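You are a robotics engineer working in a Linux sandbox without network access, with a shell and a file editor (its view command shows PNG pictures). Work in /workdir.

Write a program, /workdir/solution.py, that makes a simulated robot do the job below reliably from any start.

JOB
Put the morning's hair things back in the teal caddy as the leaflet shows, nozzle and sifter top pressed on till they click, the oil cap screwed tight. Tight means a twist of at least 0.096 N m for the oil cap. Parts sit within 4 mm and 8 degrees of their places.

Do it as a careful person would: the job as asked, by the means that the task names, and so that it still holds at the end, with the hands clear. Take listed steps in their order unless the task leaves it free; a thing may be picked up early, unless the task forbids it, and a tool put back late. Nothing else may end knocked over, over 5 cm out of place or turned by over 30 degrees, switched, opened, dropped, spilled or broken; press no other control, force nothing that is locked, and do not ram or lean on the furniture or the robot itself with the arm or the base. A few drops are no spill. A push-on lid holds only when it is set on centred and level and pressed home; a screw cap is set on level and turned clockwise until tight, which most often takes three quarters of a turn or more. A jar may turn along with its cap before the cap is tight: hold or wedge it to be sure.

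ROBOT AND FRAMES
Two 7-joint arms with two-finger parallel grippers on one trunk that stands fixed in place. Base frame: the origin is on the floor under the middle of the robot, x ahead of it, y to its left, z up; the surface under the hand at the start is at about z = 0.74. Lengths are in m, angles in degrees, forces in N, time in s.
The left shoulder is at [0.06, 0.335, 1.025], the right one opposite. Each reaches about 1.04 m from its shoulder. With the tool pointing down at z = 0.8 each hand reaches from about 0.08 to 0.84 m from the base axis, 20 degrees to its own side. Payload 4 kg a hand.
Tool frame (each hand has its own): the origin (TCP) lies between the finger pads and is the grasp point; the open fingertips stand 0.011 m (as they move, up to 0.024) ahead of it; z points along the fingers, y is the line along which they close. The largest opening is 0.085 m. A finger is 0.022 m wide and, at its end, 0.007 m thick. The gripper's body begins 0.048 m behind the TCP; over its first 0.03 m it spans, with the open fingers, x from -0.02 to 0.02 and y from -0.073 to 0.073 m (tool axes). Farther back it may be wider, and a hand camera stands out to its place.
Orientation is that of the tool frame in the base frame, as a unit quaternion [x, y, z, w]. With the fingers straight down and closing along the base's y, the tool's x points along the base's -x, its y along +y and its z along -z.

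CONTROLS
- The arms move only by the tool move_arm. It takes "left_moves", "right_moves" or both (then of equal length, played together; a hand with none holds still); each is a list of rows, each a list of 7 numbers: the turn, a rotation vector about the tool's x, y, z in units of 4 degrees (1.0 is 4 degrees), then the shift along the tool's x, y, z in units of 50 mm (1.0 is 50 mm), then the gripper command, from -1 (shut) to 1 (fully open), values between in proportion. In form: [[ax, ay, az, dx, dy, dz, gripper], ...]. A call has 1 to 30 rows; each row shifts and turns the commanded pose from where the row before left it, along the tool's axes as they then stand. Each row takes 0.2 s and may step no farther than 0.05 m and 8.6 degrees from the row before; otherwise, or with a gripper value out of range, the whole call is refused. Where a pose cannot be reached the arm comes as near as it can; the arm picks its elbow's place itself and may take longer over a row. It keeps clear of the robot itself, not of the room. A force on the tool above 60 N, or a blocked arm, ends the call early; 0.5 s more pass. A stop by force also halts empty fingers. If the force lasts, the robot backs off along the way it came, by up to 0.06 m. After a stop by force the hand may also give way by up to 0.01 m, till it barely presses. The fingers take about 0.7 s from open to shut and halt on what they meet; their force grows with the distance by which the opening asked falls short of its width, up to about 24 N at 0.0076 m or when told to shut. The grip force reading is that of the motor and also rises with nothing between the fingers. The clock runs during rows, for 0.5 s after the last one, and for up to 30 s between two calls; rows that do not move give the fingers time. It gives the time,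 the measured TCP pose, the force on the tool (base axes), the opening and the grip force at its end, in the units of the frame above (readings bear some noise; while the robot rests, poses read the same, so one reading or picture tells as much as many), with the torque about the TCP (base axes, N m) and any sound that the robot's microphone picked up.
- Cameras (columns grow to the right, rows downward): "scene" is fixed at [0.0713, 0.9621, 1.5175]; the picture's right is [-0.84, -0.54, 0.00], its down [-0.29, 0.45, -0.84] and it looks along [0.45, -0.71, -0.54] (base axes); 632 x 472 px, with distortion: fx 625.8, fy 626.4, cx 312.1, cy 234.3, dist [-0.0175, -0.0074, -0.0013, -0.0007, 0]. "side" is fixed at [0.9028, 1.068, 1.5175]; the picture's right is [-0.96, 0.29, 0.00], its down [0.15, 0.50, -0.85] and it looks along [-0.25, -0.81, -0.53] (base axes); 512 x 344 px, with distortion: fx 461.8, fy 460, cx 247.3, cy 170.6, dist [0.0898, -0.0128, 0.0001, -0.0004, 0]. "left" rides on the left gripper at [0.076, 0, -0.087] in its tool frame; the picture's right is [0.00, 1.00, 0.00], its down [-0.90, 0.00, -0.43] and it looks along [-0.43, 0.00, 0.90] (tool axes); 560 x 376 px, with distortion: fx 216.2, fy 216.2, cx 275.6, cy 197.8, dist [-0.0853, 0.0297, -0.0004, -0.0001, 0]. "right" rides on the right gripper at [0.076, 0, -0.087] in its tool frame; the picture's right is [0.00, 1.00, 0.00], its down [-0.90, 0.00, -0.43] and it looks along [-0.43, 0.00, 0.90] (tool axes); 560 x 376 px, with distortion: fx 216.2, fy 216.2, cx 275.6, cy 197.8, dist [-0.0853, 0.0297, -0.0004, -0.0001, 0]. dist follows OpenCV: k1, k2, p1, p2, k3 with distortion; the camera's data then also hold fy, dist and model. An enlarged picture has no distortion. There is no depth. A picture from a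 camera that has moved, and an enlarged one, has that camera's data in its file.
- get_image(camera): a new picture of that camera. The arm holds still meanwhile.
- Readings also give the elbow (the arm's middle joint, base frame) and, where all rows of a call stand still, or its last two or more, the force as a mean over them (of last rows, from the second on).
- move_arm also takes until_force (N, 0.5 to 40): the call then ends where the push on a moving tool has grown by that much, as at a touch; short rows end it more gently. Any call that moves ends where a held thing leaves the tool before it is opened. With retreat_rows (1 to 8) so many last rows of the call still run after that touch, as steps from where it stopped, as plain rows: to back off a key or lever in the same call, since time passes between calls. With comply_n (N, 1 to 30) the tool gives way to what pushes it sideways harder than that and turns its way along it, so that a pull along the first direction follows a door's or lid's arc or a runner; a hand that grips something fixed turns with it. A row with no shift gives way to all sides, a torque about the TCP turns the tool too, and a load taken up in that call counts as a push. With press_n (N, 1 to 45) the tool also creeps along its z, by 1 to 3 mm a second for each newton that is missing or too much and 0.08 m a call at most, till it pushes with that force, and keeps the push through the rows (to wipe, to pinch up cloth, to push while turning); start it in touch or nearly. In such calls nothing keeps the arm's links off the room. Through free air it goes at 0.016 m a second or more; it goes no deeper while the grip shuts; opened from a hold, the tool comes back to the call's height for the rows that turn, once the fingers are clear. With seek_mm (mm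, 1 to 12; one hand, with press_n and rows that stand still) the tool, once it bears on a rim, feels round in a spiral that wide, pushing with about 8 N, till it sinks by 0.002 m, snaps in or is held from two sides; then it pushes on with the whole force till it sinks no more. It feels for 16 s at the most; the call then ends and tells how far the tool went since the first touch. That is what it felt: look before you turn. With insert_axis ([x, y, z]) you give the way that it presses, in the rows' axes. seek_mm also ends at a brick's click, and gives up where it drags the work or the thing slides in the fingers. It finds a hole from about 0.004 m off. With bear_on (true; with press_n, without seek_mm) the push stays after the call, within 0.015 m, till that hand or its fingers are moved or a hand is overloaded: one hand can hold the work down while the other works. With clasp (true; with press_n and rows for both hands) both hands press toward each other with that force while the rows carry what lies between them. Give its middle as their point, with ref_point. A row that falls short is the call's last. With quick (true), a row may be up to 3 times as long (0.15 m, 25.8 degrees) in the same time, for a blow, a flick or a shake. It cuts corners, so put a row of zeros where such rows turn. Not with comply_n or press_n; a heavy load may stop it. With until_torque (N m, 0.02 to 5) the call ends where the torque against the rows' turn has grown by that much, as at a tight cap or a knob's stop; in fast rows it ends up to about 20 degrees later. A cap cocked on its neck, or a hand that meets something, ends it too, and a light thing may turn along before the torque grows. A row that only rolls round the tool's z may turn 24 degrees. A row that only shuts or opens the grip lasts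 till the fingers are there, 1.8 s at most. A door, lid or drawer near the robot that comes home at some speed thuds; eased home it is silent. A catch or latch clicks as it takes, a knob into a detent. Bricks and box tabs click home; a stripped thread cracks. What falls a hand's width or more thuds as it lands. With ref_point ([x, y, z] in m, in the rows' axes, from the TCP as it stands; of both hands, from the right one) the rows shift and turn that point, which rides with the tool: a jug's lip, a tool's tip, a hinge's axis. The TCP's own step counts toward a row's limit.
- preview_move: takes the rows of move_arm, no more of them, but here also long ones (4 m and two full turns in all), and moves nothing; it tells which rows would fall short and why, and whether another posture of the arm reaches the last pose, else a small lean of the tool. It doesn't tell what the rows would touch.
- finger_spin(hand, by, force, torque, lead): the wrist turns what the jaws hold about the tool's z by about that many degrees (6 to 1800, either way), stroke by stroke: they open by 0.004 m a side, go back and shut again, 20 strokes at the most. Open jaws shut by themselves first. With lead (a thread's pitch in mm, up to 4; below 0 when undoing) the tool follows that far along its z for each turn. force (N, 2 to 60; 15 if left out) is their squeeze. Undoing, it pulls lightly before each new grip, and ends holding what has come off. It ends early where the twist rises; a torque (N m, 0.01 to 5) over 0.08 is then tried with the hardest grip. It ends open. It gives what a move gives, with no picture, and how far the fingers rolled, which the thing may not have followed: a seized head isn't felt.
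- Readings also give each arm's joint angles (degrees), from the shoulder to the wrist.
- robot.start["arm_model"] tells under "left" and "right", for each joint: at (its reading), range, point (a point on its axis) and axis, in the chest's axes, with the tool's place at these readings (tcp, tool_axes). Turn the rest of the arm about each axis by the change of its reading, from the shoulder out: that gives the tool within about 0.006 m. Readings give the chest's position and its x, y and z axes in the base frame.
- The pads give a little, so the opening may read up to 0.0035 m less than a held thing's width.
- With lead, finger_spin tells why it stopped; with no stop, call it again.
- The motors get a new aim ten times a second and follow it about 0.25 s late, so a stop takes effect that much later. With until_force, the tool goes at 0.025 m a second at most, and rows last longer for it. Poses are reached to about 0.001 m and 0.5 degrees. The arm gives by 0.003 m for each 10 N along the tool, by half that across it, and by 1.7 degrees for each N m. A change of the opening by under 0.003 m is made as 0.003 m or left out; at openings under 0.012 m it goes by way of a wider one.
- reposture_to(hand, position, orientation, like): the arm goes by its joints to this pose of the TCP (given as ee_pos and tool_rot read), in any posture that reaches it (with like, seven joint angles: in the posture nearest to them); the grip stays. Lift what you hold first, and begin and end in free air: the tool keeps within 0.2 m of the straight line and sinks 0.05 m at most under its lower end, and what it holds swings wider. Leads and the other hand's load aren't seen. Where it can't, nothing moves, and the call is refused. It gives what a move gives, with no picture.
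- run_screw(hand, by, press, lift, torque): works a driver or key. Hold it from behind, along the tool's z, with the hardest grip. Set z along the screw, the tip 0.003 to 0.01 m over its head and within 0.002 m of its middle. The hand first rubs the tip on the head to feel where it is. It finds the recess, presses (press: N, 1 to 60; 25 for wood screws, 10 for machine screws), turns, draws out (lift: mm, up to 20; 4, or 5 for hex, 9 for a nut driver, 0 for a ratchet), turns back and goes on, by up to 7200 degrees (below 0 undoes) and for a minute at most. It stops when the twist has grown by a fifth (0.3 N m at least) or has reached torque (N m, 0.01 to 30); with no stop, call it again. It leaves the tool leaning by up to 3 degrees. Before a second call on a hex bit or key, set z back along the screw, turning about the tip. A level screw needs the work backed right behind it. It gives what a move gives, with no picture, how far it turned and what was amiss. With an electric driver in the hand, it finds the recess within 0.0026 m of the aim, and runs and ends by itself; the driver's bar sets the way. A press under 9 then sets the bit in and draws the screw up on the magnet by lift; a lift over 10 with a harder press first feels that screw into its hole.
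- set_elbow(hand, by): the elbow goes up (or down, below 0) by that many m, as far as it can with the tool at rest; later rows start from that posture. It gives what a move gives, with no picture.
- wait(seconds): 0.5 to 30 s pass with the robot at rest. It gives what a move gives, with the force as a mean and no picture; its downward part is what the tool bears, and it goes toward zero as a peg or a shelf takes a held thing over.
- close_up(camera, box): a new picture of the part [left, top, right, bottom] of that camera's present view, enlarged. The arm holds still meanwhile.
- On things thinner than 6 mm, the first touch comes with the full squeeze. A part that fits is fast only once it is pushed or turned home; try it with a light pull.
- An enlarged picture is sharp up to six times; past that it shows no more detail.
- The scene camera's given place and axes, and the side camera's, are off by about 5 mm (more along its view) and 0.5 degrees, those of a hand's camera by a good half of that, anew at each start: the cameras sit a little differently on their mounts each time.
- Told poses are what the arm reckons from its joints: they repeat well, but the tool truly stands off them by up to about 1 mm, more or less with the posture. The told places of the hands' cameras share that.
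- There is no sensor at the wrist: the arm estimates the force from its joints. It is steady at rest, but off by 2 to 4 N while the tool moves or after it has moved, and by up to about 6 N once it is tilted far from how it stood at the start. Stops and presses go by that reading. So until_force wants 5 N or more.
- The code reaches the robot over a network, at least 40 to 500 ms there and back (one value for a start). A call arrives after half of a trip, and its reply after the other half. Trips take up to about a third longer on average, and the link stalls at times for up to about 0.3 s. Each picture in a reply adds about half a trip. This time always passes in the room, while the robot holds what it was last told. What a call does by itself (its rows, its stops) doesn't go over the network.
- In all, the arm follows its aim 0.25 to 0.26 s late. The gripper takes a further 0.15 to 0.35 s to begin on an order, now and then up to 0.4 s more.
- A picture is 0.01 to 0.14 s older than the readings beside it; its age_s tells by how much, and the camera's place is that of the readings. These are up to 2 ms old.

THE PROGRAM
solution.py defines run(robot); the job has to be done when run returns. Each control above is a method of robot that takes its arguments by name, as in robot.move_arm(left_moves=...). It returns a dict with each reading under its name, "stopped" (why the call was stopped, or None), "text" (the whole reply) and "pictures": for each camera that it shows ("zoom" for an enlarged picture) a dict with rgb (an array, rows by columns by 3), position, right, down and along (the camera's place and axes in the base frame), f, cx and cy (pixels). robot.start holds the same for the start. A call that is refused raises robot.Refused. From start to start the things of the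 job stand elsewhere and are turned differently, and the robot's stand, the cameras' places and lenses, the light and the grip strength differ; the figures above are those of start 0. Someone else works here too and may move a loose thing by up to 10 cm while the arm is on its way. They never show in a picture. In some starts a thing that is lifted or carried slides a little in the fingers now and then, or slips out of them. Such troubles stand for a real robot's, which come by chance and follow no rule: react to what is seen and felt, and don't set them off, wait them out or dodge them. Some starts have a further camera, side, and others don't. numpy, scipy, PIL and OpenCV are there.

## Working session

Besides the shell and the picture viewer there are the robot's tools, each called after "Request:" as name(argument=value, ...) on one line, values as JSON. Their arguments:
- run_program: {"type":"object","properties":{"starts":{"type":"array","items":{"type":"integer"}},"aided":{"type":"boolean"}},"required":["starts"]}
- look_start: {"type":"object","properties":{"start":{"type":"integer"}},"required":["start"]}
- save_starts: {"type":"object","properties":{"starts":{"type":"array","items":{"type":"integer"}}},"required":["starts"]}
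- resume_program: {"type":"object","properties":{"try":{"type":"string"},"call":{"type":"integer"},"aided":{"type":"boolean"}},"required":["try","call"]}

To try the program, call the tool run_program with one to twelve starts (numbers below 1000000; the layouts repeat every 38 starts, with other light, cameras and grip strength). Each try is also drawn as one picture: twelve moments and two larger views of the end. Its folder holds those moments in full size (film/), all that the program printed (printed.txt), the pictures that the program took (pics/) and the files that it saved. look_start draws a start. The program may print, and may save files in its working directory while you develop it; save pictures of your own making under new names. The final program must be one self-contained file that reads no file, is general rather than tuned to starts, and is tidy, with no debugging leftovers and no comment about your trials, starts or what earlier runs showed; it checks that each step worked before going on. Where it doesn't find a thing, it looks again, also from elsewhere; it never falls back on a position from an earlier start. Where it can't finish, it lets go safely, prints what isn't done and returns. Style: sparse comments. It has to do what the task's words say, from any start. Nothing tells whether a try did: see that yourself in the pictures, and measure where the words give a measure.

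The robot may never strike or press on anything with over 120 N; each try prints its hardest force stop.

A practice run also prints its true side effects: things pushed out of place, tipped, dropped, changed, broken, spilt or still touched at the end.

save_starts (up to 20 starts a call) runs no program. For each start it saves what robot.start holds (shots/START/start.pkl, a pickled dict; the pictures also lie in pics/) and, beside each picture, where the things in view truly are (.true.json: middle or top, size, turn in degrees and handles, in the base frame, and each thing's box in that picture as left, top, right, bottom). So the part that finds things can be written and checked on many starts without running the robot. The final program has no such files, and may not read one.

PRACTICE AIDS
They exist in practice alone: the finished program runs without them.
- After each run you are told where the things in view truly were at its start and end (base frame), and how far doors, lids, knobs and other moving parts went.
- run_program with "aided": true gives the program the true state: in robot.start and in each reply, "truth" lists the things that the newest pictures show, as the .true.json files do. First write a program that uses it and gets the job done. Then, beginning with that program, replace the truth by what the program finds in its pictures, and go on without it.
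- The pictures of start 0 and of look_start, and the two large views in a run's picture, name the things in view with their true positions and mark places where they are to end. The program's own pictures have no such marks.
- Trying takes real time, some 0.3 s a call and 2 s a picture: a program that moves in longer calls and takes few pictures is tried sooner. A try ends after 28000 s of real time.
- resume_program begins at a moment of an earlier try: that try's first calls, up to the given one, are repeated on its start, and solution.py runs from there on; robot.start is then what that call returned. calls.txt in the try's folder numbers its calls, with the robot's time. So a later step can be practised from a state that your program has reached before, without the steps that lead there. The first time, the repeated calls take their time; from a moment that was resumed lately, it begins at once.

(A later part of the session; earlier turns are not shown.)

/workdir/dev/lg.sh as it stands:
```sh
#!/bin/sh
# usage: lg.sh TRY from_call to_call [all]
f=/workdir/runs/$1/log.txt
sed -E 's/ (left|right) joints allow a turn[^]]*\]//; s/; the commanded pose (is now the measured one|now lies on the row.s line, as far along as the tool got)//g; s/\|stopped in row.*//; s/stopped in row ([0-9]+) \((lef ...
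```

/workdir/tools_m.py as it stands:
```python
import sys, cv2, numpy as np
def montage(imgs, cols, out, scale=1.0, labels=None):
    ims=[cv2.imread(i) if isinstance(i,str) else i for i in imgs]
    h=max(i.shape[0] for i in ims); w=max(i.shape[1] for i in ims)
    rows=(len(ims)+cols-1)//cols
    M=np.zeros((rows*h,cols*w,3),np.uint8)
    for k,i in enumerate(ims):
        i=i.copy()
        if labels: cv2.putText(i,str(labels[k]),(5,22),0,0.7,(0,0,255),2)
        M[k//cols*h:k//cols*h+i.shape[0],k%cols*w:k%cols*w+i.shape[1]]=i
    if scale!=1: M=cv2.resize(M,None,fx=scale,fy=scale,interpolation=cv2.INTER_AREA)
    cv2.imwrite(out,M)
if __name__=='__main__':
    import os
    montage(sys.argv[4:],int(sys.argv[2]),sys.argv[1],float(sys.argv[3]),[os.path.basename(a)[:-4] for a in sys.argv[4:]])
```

View /tmp/m.png

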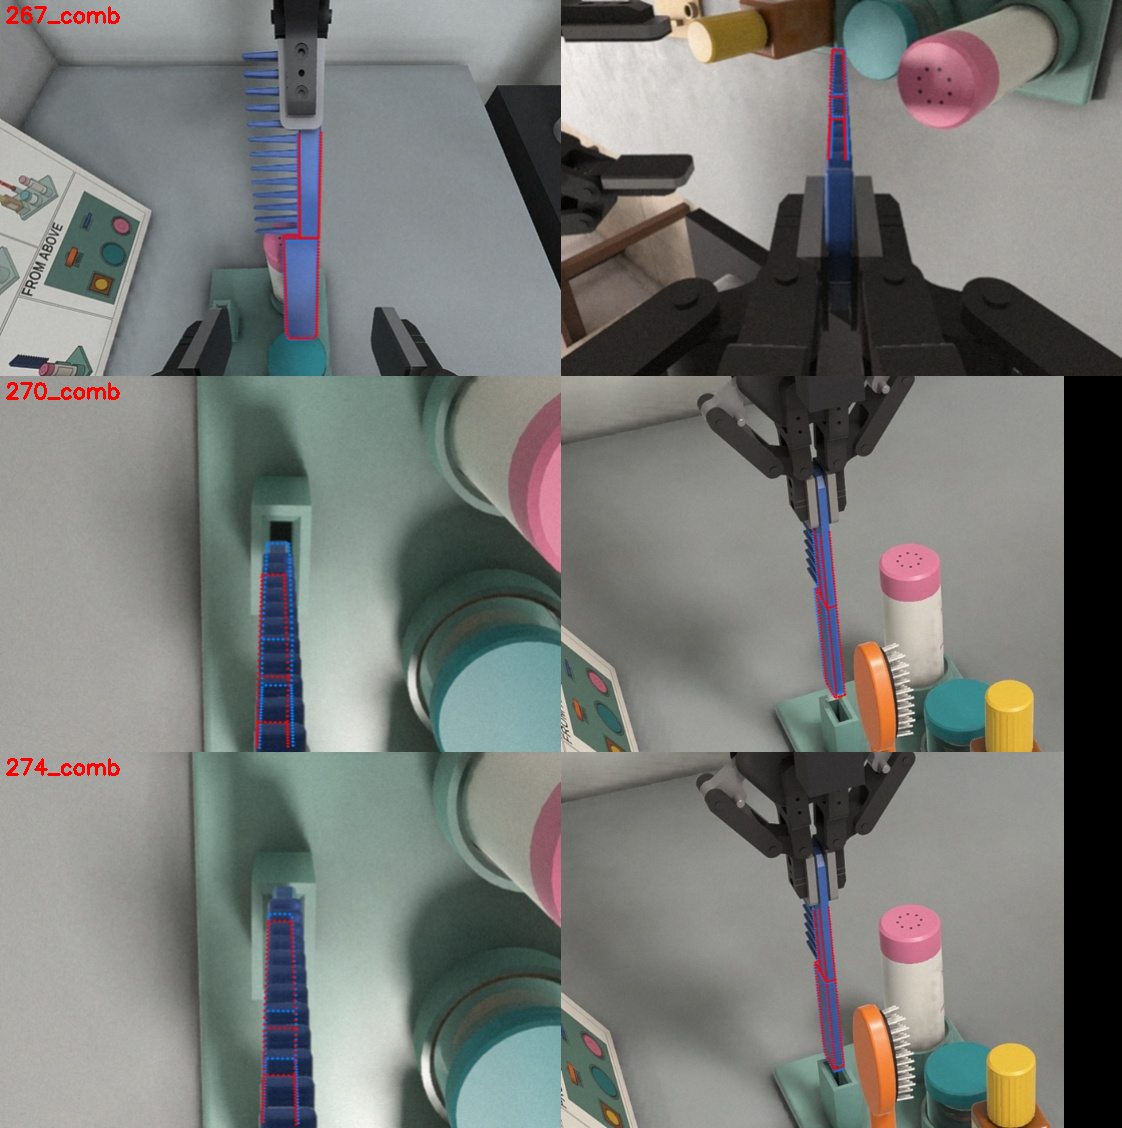

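```bash
cd /workdir && c=$(grep "DROP sifter" runs/023_start72/log.txt | awk '{print substr($2,2)}'); sh dev/lg.sh 023_start72 $c $((c+40)) all | grep -v "close_up\|get_image" | cut -c1-190 | grep -E "= (measure|find_again|inspect|hand_over|choose_hand|pick)|raised|^c[0-9]+ > .*(until_force|press)|fit sif" | head -24
```

```text
c382 raised Trouble the sifter top slipped out of the fingers
c392 fit sifter top moved [0.6 -0.5 -0.8] [0. -0.1 0.1] match [0.4, 0.21, 0.23] 144_sifter_top
c392 = find_again None [sifter top at [628.4 -96.5 750. ] err [2.4 -0.5 0. ] yaw_err 0.0 tilt 0.0/180]
c396 fit sifter top moved [-0.1 -1.4 1.4] [0.1 -0. -0. ] match [0.8] 145_sifter_top
c396 fit sifter top moved [0. -2. 2.2] [0.1 0. 0. ] match [0.81] 146_sifter_top
c396 = measure None [sifter top at [626.9 -96.5 751.4] err [0.9 -0.5 1.4] yaw_err 0.0 tilt 0.1/180]
c398 fit sifter top moved [0. -0.6 0.7] [0. -0. 0.] match [0.81, 0.86] 147_sifter_top
c398 fit sifter top moved [0. -0.7 0.8] [-0. -0.1 0. ] match [0.81, 0.86] 148_sifter_top
c398 = measure None [sifter top at [626.9 -97.1 752.1] err [0.9 -1.1 2.1] yaw_err 0.0 tilt 0.1/180]
c398 = inspect (right,Grips,[-1.1 -2. 25.8]) [sifter top at [626.9 -97.1 752.1] err [0.9 -1.1 2.1] yaw_err 0.0 tilt 0.1/180]
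c401 > right=4 until_force=8 -> [625.3 -99.1 767.4] o=58.0 F=[0.1 -0.9 0.5] Tz=-0.05 q=[31 54 21 78 -31 48 -118] 
c406 fit sifter top moved [0.7 0.1 0.4] [-0.5 0. 0. ] match [0.79, 0.95, 0.0] 149_sifter_top
c406 fit sifter top moved [0.7 0.1 0.4] [-0.6 0. 0. ] match [0.8, 0.95, 0.0] 150_sifter_top
c406 fit sifter top moved [0.7 0.1 0.4] [-0.6 0. 0. ] match [0.8, 0.97, 0.0] 151_sifter_top
c406 = measure_held 0.84 [sifter top at [626.7 -97.2 777.5] err [0.7 -1.2 2.5] yaw_err 0.0 tilt 0.5/180]
c406 = pick None [sifter top at [626.7 -97.2 777.5] err [0.7 -1.2 2.5] yaw_err 0.0 tilt 0.5/180]
c410 = measure_seat None [caddy at [711.8 24.1 774.7] err [0.8 -1.9 0.7] yaw_err 0.3 tilt 0.0/0] [powder shaker at [642.9 -30.5 812.1] err [0.9 -1.5 0.1] yaw_err -0.6 tilt 0.1/0 age 0]
c410 fit sifter top moved [0.2 0.1 -0.3] [-0.2 -0.2 0. ] match [0.8, 0.54, 0.64] 154_sifter_top
c410 fit sifter top moved [0.2 0.1 -0.3] [-0.1 -0.2 0. ] match [0.8, 0.54, 0.64] 155_sifter_top
c410 fit sifter top moved [0.2 0.1 -0.3] [-0.2 -0.2 0. ] match [0.8, 0.55, 0.64] 156_sifter_top
c410 = measure_held 0.38 [sifter top at [642.2 -30.9 899.2] err [1.2 -0.9 1.2] yaw_err 0.0 tilt 0.5/180]
c414 = measure_seat None [caddy at [711.5 24.2 774.7] err [0.5 -1.8 0.7] yaw_err 0.3 tilt 0.1/0] [powder shaker at [642.8 -30.5 812.1] err [0.8 -1.5 0.1] yaw_err -0.8 tilt 0.1/0 age 0]
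c414 fit sifter top moved [0.1 0.1 -0.1] [0.1 -0.1 -0. ] match [0.78, 0.51, 0.58] 159_sifter_top
c414 fit sifter top moved [0.1 0.1 -0.1] [0.1 -0.1 -0.1] match [0.78, 0.53, 0.57] 160_sifter_top
```

```bash
cd /workdir && python tools_m.py /tmp/m.png 1 0.8 runs/023_start72/ov/147* runs/023_start72/ov/149*; for s in 69 73 74; do ls runs/023_start$s/ov | tail -1; done; python - <<'E'
from PIL import Image
ims=[Image.open(f'/workdir/runs/023_start{s}/film.png').crop((50,600,590,1000)) for s in (64,69,73,74)]
m=Image.new('RGB',(1080,800))
for i,im in enumerate(ims): m.paste(im,(540*(i%2),400*(i//2)))
m.save('/tmp/m2.png')
E
```

```text
124_nozzle.jpg
201_comb.jpg
083_oil_cap.jpg
```

View /tmp/m.png

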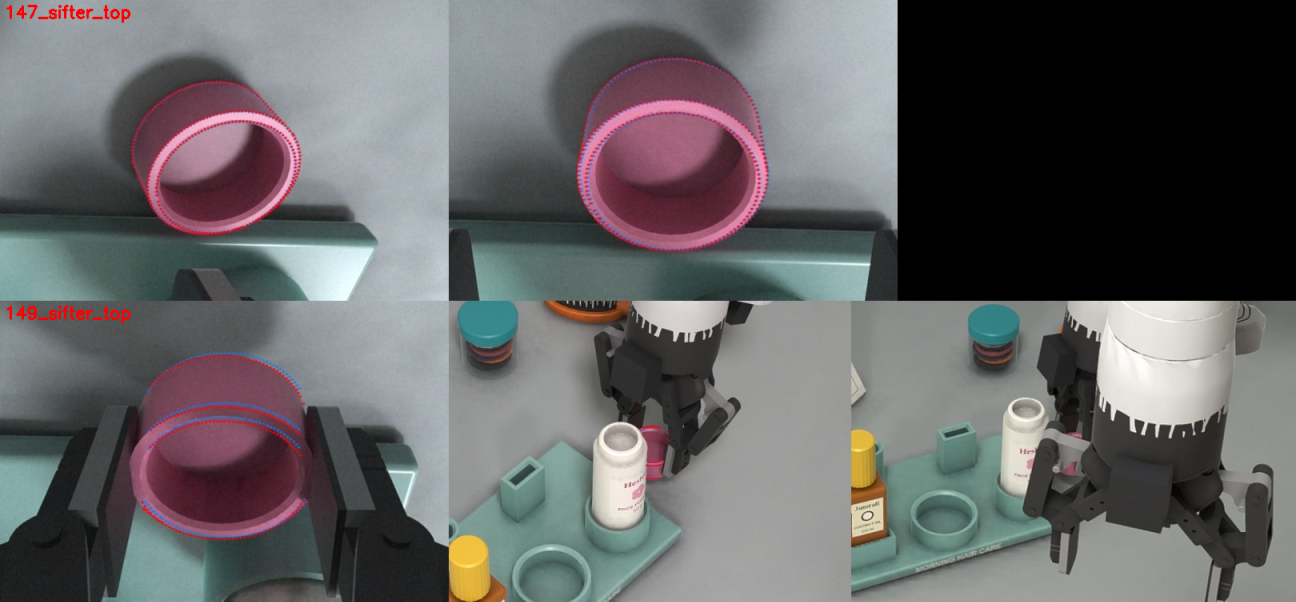

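View /tmp/m2.png

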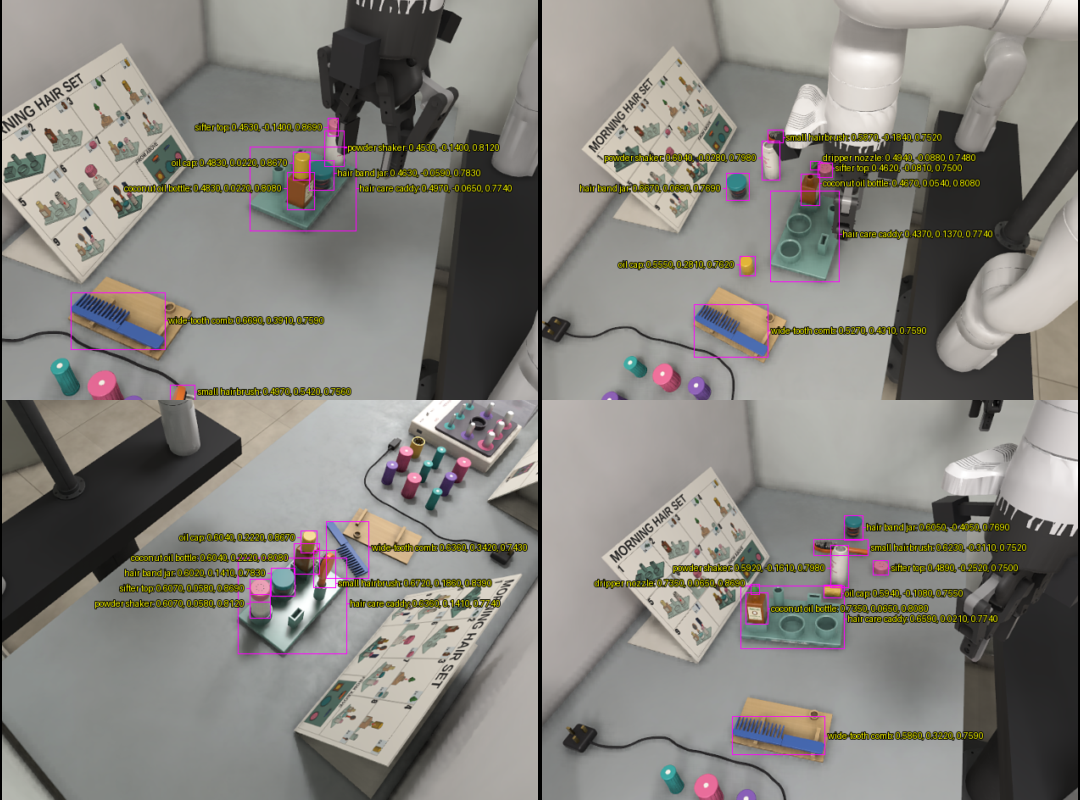

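```bash
cd /workdir && c=$(grep "DROP hairbrush" runs/023_start64/log.txt | awk '{print substr($2,2)}'); sh dev/lg.sh 023_start64 $((c-1)) $((c+45)) all | grep -v "close_up\|get_image\|fit hair" | cut -c1-170 | grep -E "= (measure |find_again|inspect|choose_pick)|raised|^c[0-9]+ > " | uniq | head -50; cat /tmp/c.py
```

```text
c387 > right=11 -> [329.5 -339.9 1151.2] o=56.1 F=[0.2 -0.4 1.1] Tz=-0.07 q=[-21 -6 -16 92 -2 93 57] 
c388 > left=28 -> [452.5 144.4 1090.2] o=0.0 F=[-1.6 3.2 -0.3] Tz=0.30 q=[0 25 8 87 -48 95 114] 
c388 raised Trouble the hairbrush slipped out of the fingers
c389 > left=1 -> [452.5 144.4 1090.2] o=40.0 F=[-1.7 3.2 -0.3] Tz=0.31 q=[0 25 8 87 -48 95 114] 
c390 > left=3 -> [467. 189.2 1127.3] o=40.0 F=[-1.4 1.1 -0.2] Tz=0.16 q=[-5 26 9 79 -47 104 112] 
c391 > left=10 -> [523.2 335.8 932.2] o=85.1 F=[-1.8 0.7 -0.4] Tz=0.05 q=[-3 24 19 106 -41 54 106] 
c395 = find_again None [hairbrush at [502.9 533.9 752.5] err [5.9 -8.1 -3.5] yaw_err 15.9 tilt 90.0/83]
c395 = choose_pick (inf,left,Grips,[-9.4 0. 62.6])
c395 raised Trouble neither hand can get at the hairbrush
c396 > left=1 -> [523.2 335. 932.5] o=85.1 F=[-1.7 0. -0.2] Tz=0.07 q=[-3 24 19 106 -41 54 106] 
c397 > left=4 -> [510.7 357.1 986.8] o=85.1 F=[-1.6 0.3 -0.9] Tz=0.05 q=[-5 19 21 102 -36 63 102] 
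c397 = choose_pick (-0.93,left,Grips,[-0. -18. 66.])
c398 > left=7 -> [495.5 579.5 861.2] o=85.1 F=[-1.2 0.3 -0.5] Tz=-0.11 q=[-14 38 26 91 -19 55 126] 
c401 = measure None [hairbrush at [502.5 540.7 752.6] err [5.5 -1.3 -3.4] yaw_err -164.2 tilt 90.0/83]
c401 = choose_pick (-1.99,left,Grips,[-0. -18. 66.])
c402 > left=1 -> [499.6 559.1 832.1] o=70.4 F=[-0.4 -1. 0.3] Tz=-0.05 q=[-13 40 24 94 -20 50 125] 
c403 = measure None [hairbrush at [502.3 540.8 752.5] err [5.3 -1.2 -3.5] yaw_err -164.2 tilt 90.0/83]
c403 = inspect (left,Grips,[-0. -18. 66.]) [hairbrush at [502.3 540.8 752.5] err [5.3 -1.2 -3.5] yaw_err -164.2 tilt 90.0/83]
c404 > left=1 -> [499.9 559. 825.3] o=32.3 F=[-0.2 -1.1 2.9] Tz=0.09 q=[-13 40 24 95 -20 49 125] 
c405 > left=1 -> [502.1 559.2 824.7] o=32.8 F=[-0.6 -1.7 10.3] Tz=0.06 q=[-13 40 23 95 -20 48 125] 
c405 raised Trouble the left hand did not get where it was sent
c406 > left=1 -> [501.9 559.2 824.8] o=47.3 F=[-1. -0.3 -0.7] Tz=0.08 q=[-13 40 23 95 -20 48 125] 
c407 > left=4 -> [498.8 558.8 878.1] o=47.3 F=[-0.6 -0.4 -1.2] Tz=-0.02 q=[-12 36 25 92 -17 56 122] 
c407 = choose_pick (-2.02,left,Grips,[-0. -18. 66.])
c408 > left=2 -> [487.4 623.4 858.7] o=85.1 F=[-0.5 -0.2 0.1] Tz=0.04 q=[-20 40 25 88 -19 56 130] 
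c411 = measure None [hairbrush at [502.4 541.4 752.5] err [5.4 -0.6 -3.5] yaw_err -163.9 tilt 90.0/83]
c411 = choose_pick (-1.97,left,Grips,[-0. -18. 66.])
c412 > left=2 -> [498.4 560.4 829.9] o=70.4 F=[-1.6 0.2 0. ] Tz=-0.13 q=[-13 40 23 94 -19 50 124] 
c413 = measure None [hairbrush at [502.4 540.7 752.6] err [5.4 -1.3 -3.4] yaw_err -164.1 tilt 90.0/83]
c413 = inspect (left,Grips,[-0. -18. 66.]) [hairbrush at [502.4 540.7 752.6] err [5.4 -1.3 -3.4] yaw_err -164.1 tilt 90.0/83]
c414 > left=1 -> [500.3 558.6 825.1] o=32.3 F=[-1.3 -0.3 3.6] Tz=-0.23 q=[-14 40 23 95 -20 49 124] 
c415 > left=1 -> [501.9 558.7 825. ] o=32.8 F=[-0.8 -1.4 10.9] Tz=-0.22 q=[-14 40 22 95 -20 48 125] 
c415 raised Trouble the left hand did not get where it was sent
c416 > left=1 -> [501.8 558.5 824.8] o=47.3 F=[-1.7 0.4 -0.6] Tz=-0.14 q=[-14 40 22 95 -20 48 125] 
c417 > left=4 -> [499.3 559.1 877.6] o=47.3 F=[-1.8 -0.2 -0.5] Tz=-0.04 q=[-12 36 24 91 -16 56 121] 
c417 = choose_pick (-2.02,left,Grips,[-0. -18. 66.])
c418 > left=2 -> [487.5 623.5 859.3] o=85.1 F=[-1. -0.4 -0.3] Tz=0.04 q=[-20 40 24 87 -18 57 129] 
c421 = measure None [hairbrush at [502.5 540.7 752.6] err [5.5 -1.3 -3.4] yaw_err -163.9 tilt 90.0/83]
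c421 = choose_pick (-1.97,left,Grips,[-0. -18. 66.])
c422 > left=2 -> [497.6 560. 829.8] o=70.4 F=[-1.6 -0.1 0.1] Tz=-0.09 q=[-14 40 22 94 -18 50 124] 
c423 = measure None [hairbrush at [502.5 540.7 752.7] err [5.5 -1.3 -3.3] yaw_err -164.1 tilt 90.0/83]
c423 = inspect (left,Grips,[-0. -18. 66.]) [hairbrush at [502.5 540.7 752.7] err [5.5 -1.3 -3.3] yaw_err -164.1 tilt 90.0/83]
c424 > left=1 -> [499.2 560.2 825.2] o=32.3 F=[-1.6 -1.5 5.8] Tz=-0.14 q=[-14 40 21 95 -19 48 124] 
c425 > left=1 -> [500.7 559.7 824.5] o=33.2 F=[-1.6 -1.7 10.8] Tz=0.05 q=[-14 40 21 95 -19 48 124] 
c425 raised Trouble the left hand did not get where it was sent
c426 > left=1 -> [499.3 559.4 822.8] o=47.5 F=[-1.3 0. 4.1] Tz=0.02 q=[-14 40 21 95 -19 48 124] 
c427 > left=3 -> [498.5 558.8 877.6] o=47.5 F=[-0.4 -0.2 -0.7] Tz=-0.18 q=[-14 36 23 92 -16 56 121] 
c427 = choose_pick (-2.03,left,Grips,[-0. -18. 66.])
c428 > left=2 -> [488.1 622.6 858.4] o=85.1 F=[-1.1 -1.3 -0.3] Tz=0.04 q=[-21 40 23 88 -17 56 129] 
c429 > left=1 -> [487.9 622.6 859.7] o=85.1 F=[-1. -0.8 -0.3] Tz=0.02 q=[-21 40 23 88 -17 56 129] 
import sys; sys.path[:0]=['/workdir/dev']
import dbg, glob
from dbg import *
for f in sys.argv[1:]:
    job,a=load(f); th=a[0]; T=th.pose; print(f, dbg.err(th), T[2,:3].round(3).tolist())
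    g=th.grips_at(T); tools=T@g.poses
    for arm in job.arms:
        print(arm.name,'place',job.rate_place(arm,th).min(),'pick',job.rate_pick(arm,th,T).min())
        j=arm.natural(tools); st=arm.strain(j)
        gap,h=(v.min(-1) for v in job.room(arm,*arm.spheres(np.nan_to_num(j),g.width+16,tools,False),(th,job.other(arm))))
        for k in np.flatnonzero((tools[:,2,2]<-0.95)): print('   ',g.spin[k],g.pitch[k],'strain %.1f gap %.1f h %.1f'%(st[k],gap[k],h[k]),j[k].round())
```

```bash
cd /workdir && for s in 64 65 74; do c=$(grep "DROP oil cap" runs/023_start$s/log.txt | awk '{print substr($2,2)}'); sh dev/lg.sh 023_start$s $c $((c+22)) all | grep -E "= measure |fit oil cap|= find_again" | cut -c1-150 | tail -4; done; cat dev/t_held.py
```

```text
c193 fit oil cap moved [-0.2 -0.1 0.4] [-0.3 -0.2 0.6] match [0.86, 0.85, 0.93] 100_oil_cap
c193 = find_again None [oil cap at [483.3 19.7 872.1] err [-0.7 -1.3 -0.9] yaw_err 0.0 tilt 0.0/0]
c197 fit oil cap moved [0.4 -0.1 0.1] [0.2 0.7 0.2] match [0.9] 103_oil_cap
c210 = measure None [oil cap at [614.3 91.1 755.3] err [1.3 -0.9 1.3] yaw_err 0.0 tilt 90.0/90]
c219 fit oil cap moved [-0.7 0.2 -1.7] [-1.2 -0.1 0.2] match [0.94, 0.68] 099_oil_cap
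c219 fit oil cap moved [-0.7 0.2 -1.7] [-1.3 -0.1 0.2] match [0.93, 0.68] 100_oil_cap
c219 fit oil cap moved [-0.7 -1.8 -1.7] [-1.2 -0.1 0.2] match [0.95, 0.66] 101_oil_cap
c184 = find_again None [oil cap at [597.2 -108.5 754.7] err [3.2 -0.5 -0.3] yaw_err 0.0 tilt 90.0/90]
import sys; sys.path[:0]=['/workdir/dev']
import dbg, glob, re
from dbg import *
def e(th):
    s=dbg.err(th); m=re.search(r'err \[(.*?)\] yaw_err (\S+) tilt (\S+)/(\d+)',s); return np.array([float(x) for x in m[1].split()]),float(m[3])-float(m[4])
E={}
for f in sorted(glob.glob(sys.argv[1])):
    job,a=load(f)
    held='held' in f
    th=a[0].held if held else a[0]; e0=e(th)
    try: r=job.measure_held(*a) if held else job.measure(*a)
    except Trouble as t: print(f,t); continue
    e1=e(th); E.setdefault(th.name,[]).append([*e1[0],e1[1]])
    if (r or 0)>3 or norm(e1[0])>2.5 or abs(e1[1])>2.5: print(f[5:],th.name,'slid %.1f'%(r or 0),e0[0],'->',e1[0],'tilt %.1f %.1f'%(e0[1],e1[1]))
for k,v in E.items(): print(k,len(v),np.sqrt(np.mean(np.square(v),0)).round(2).tolist())
```

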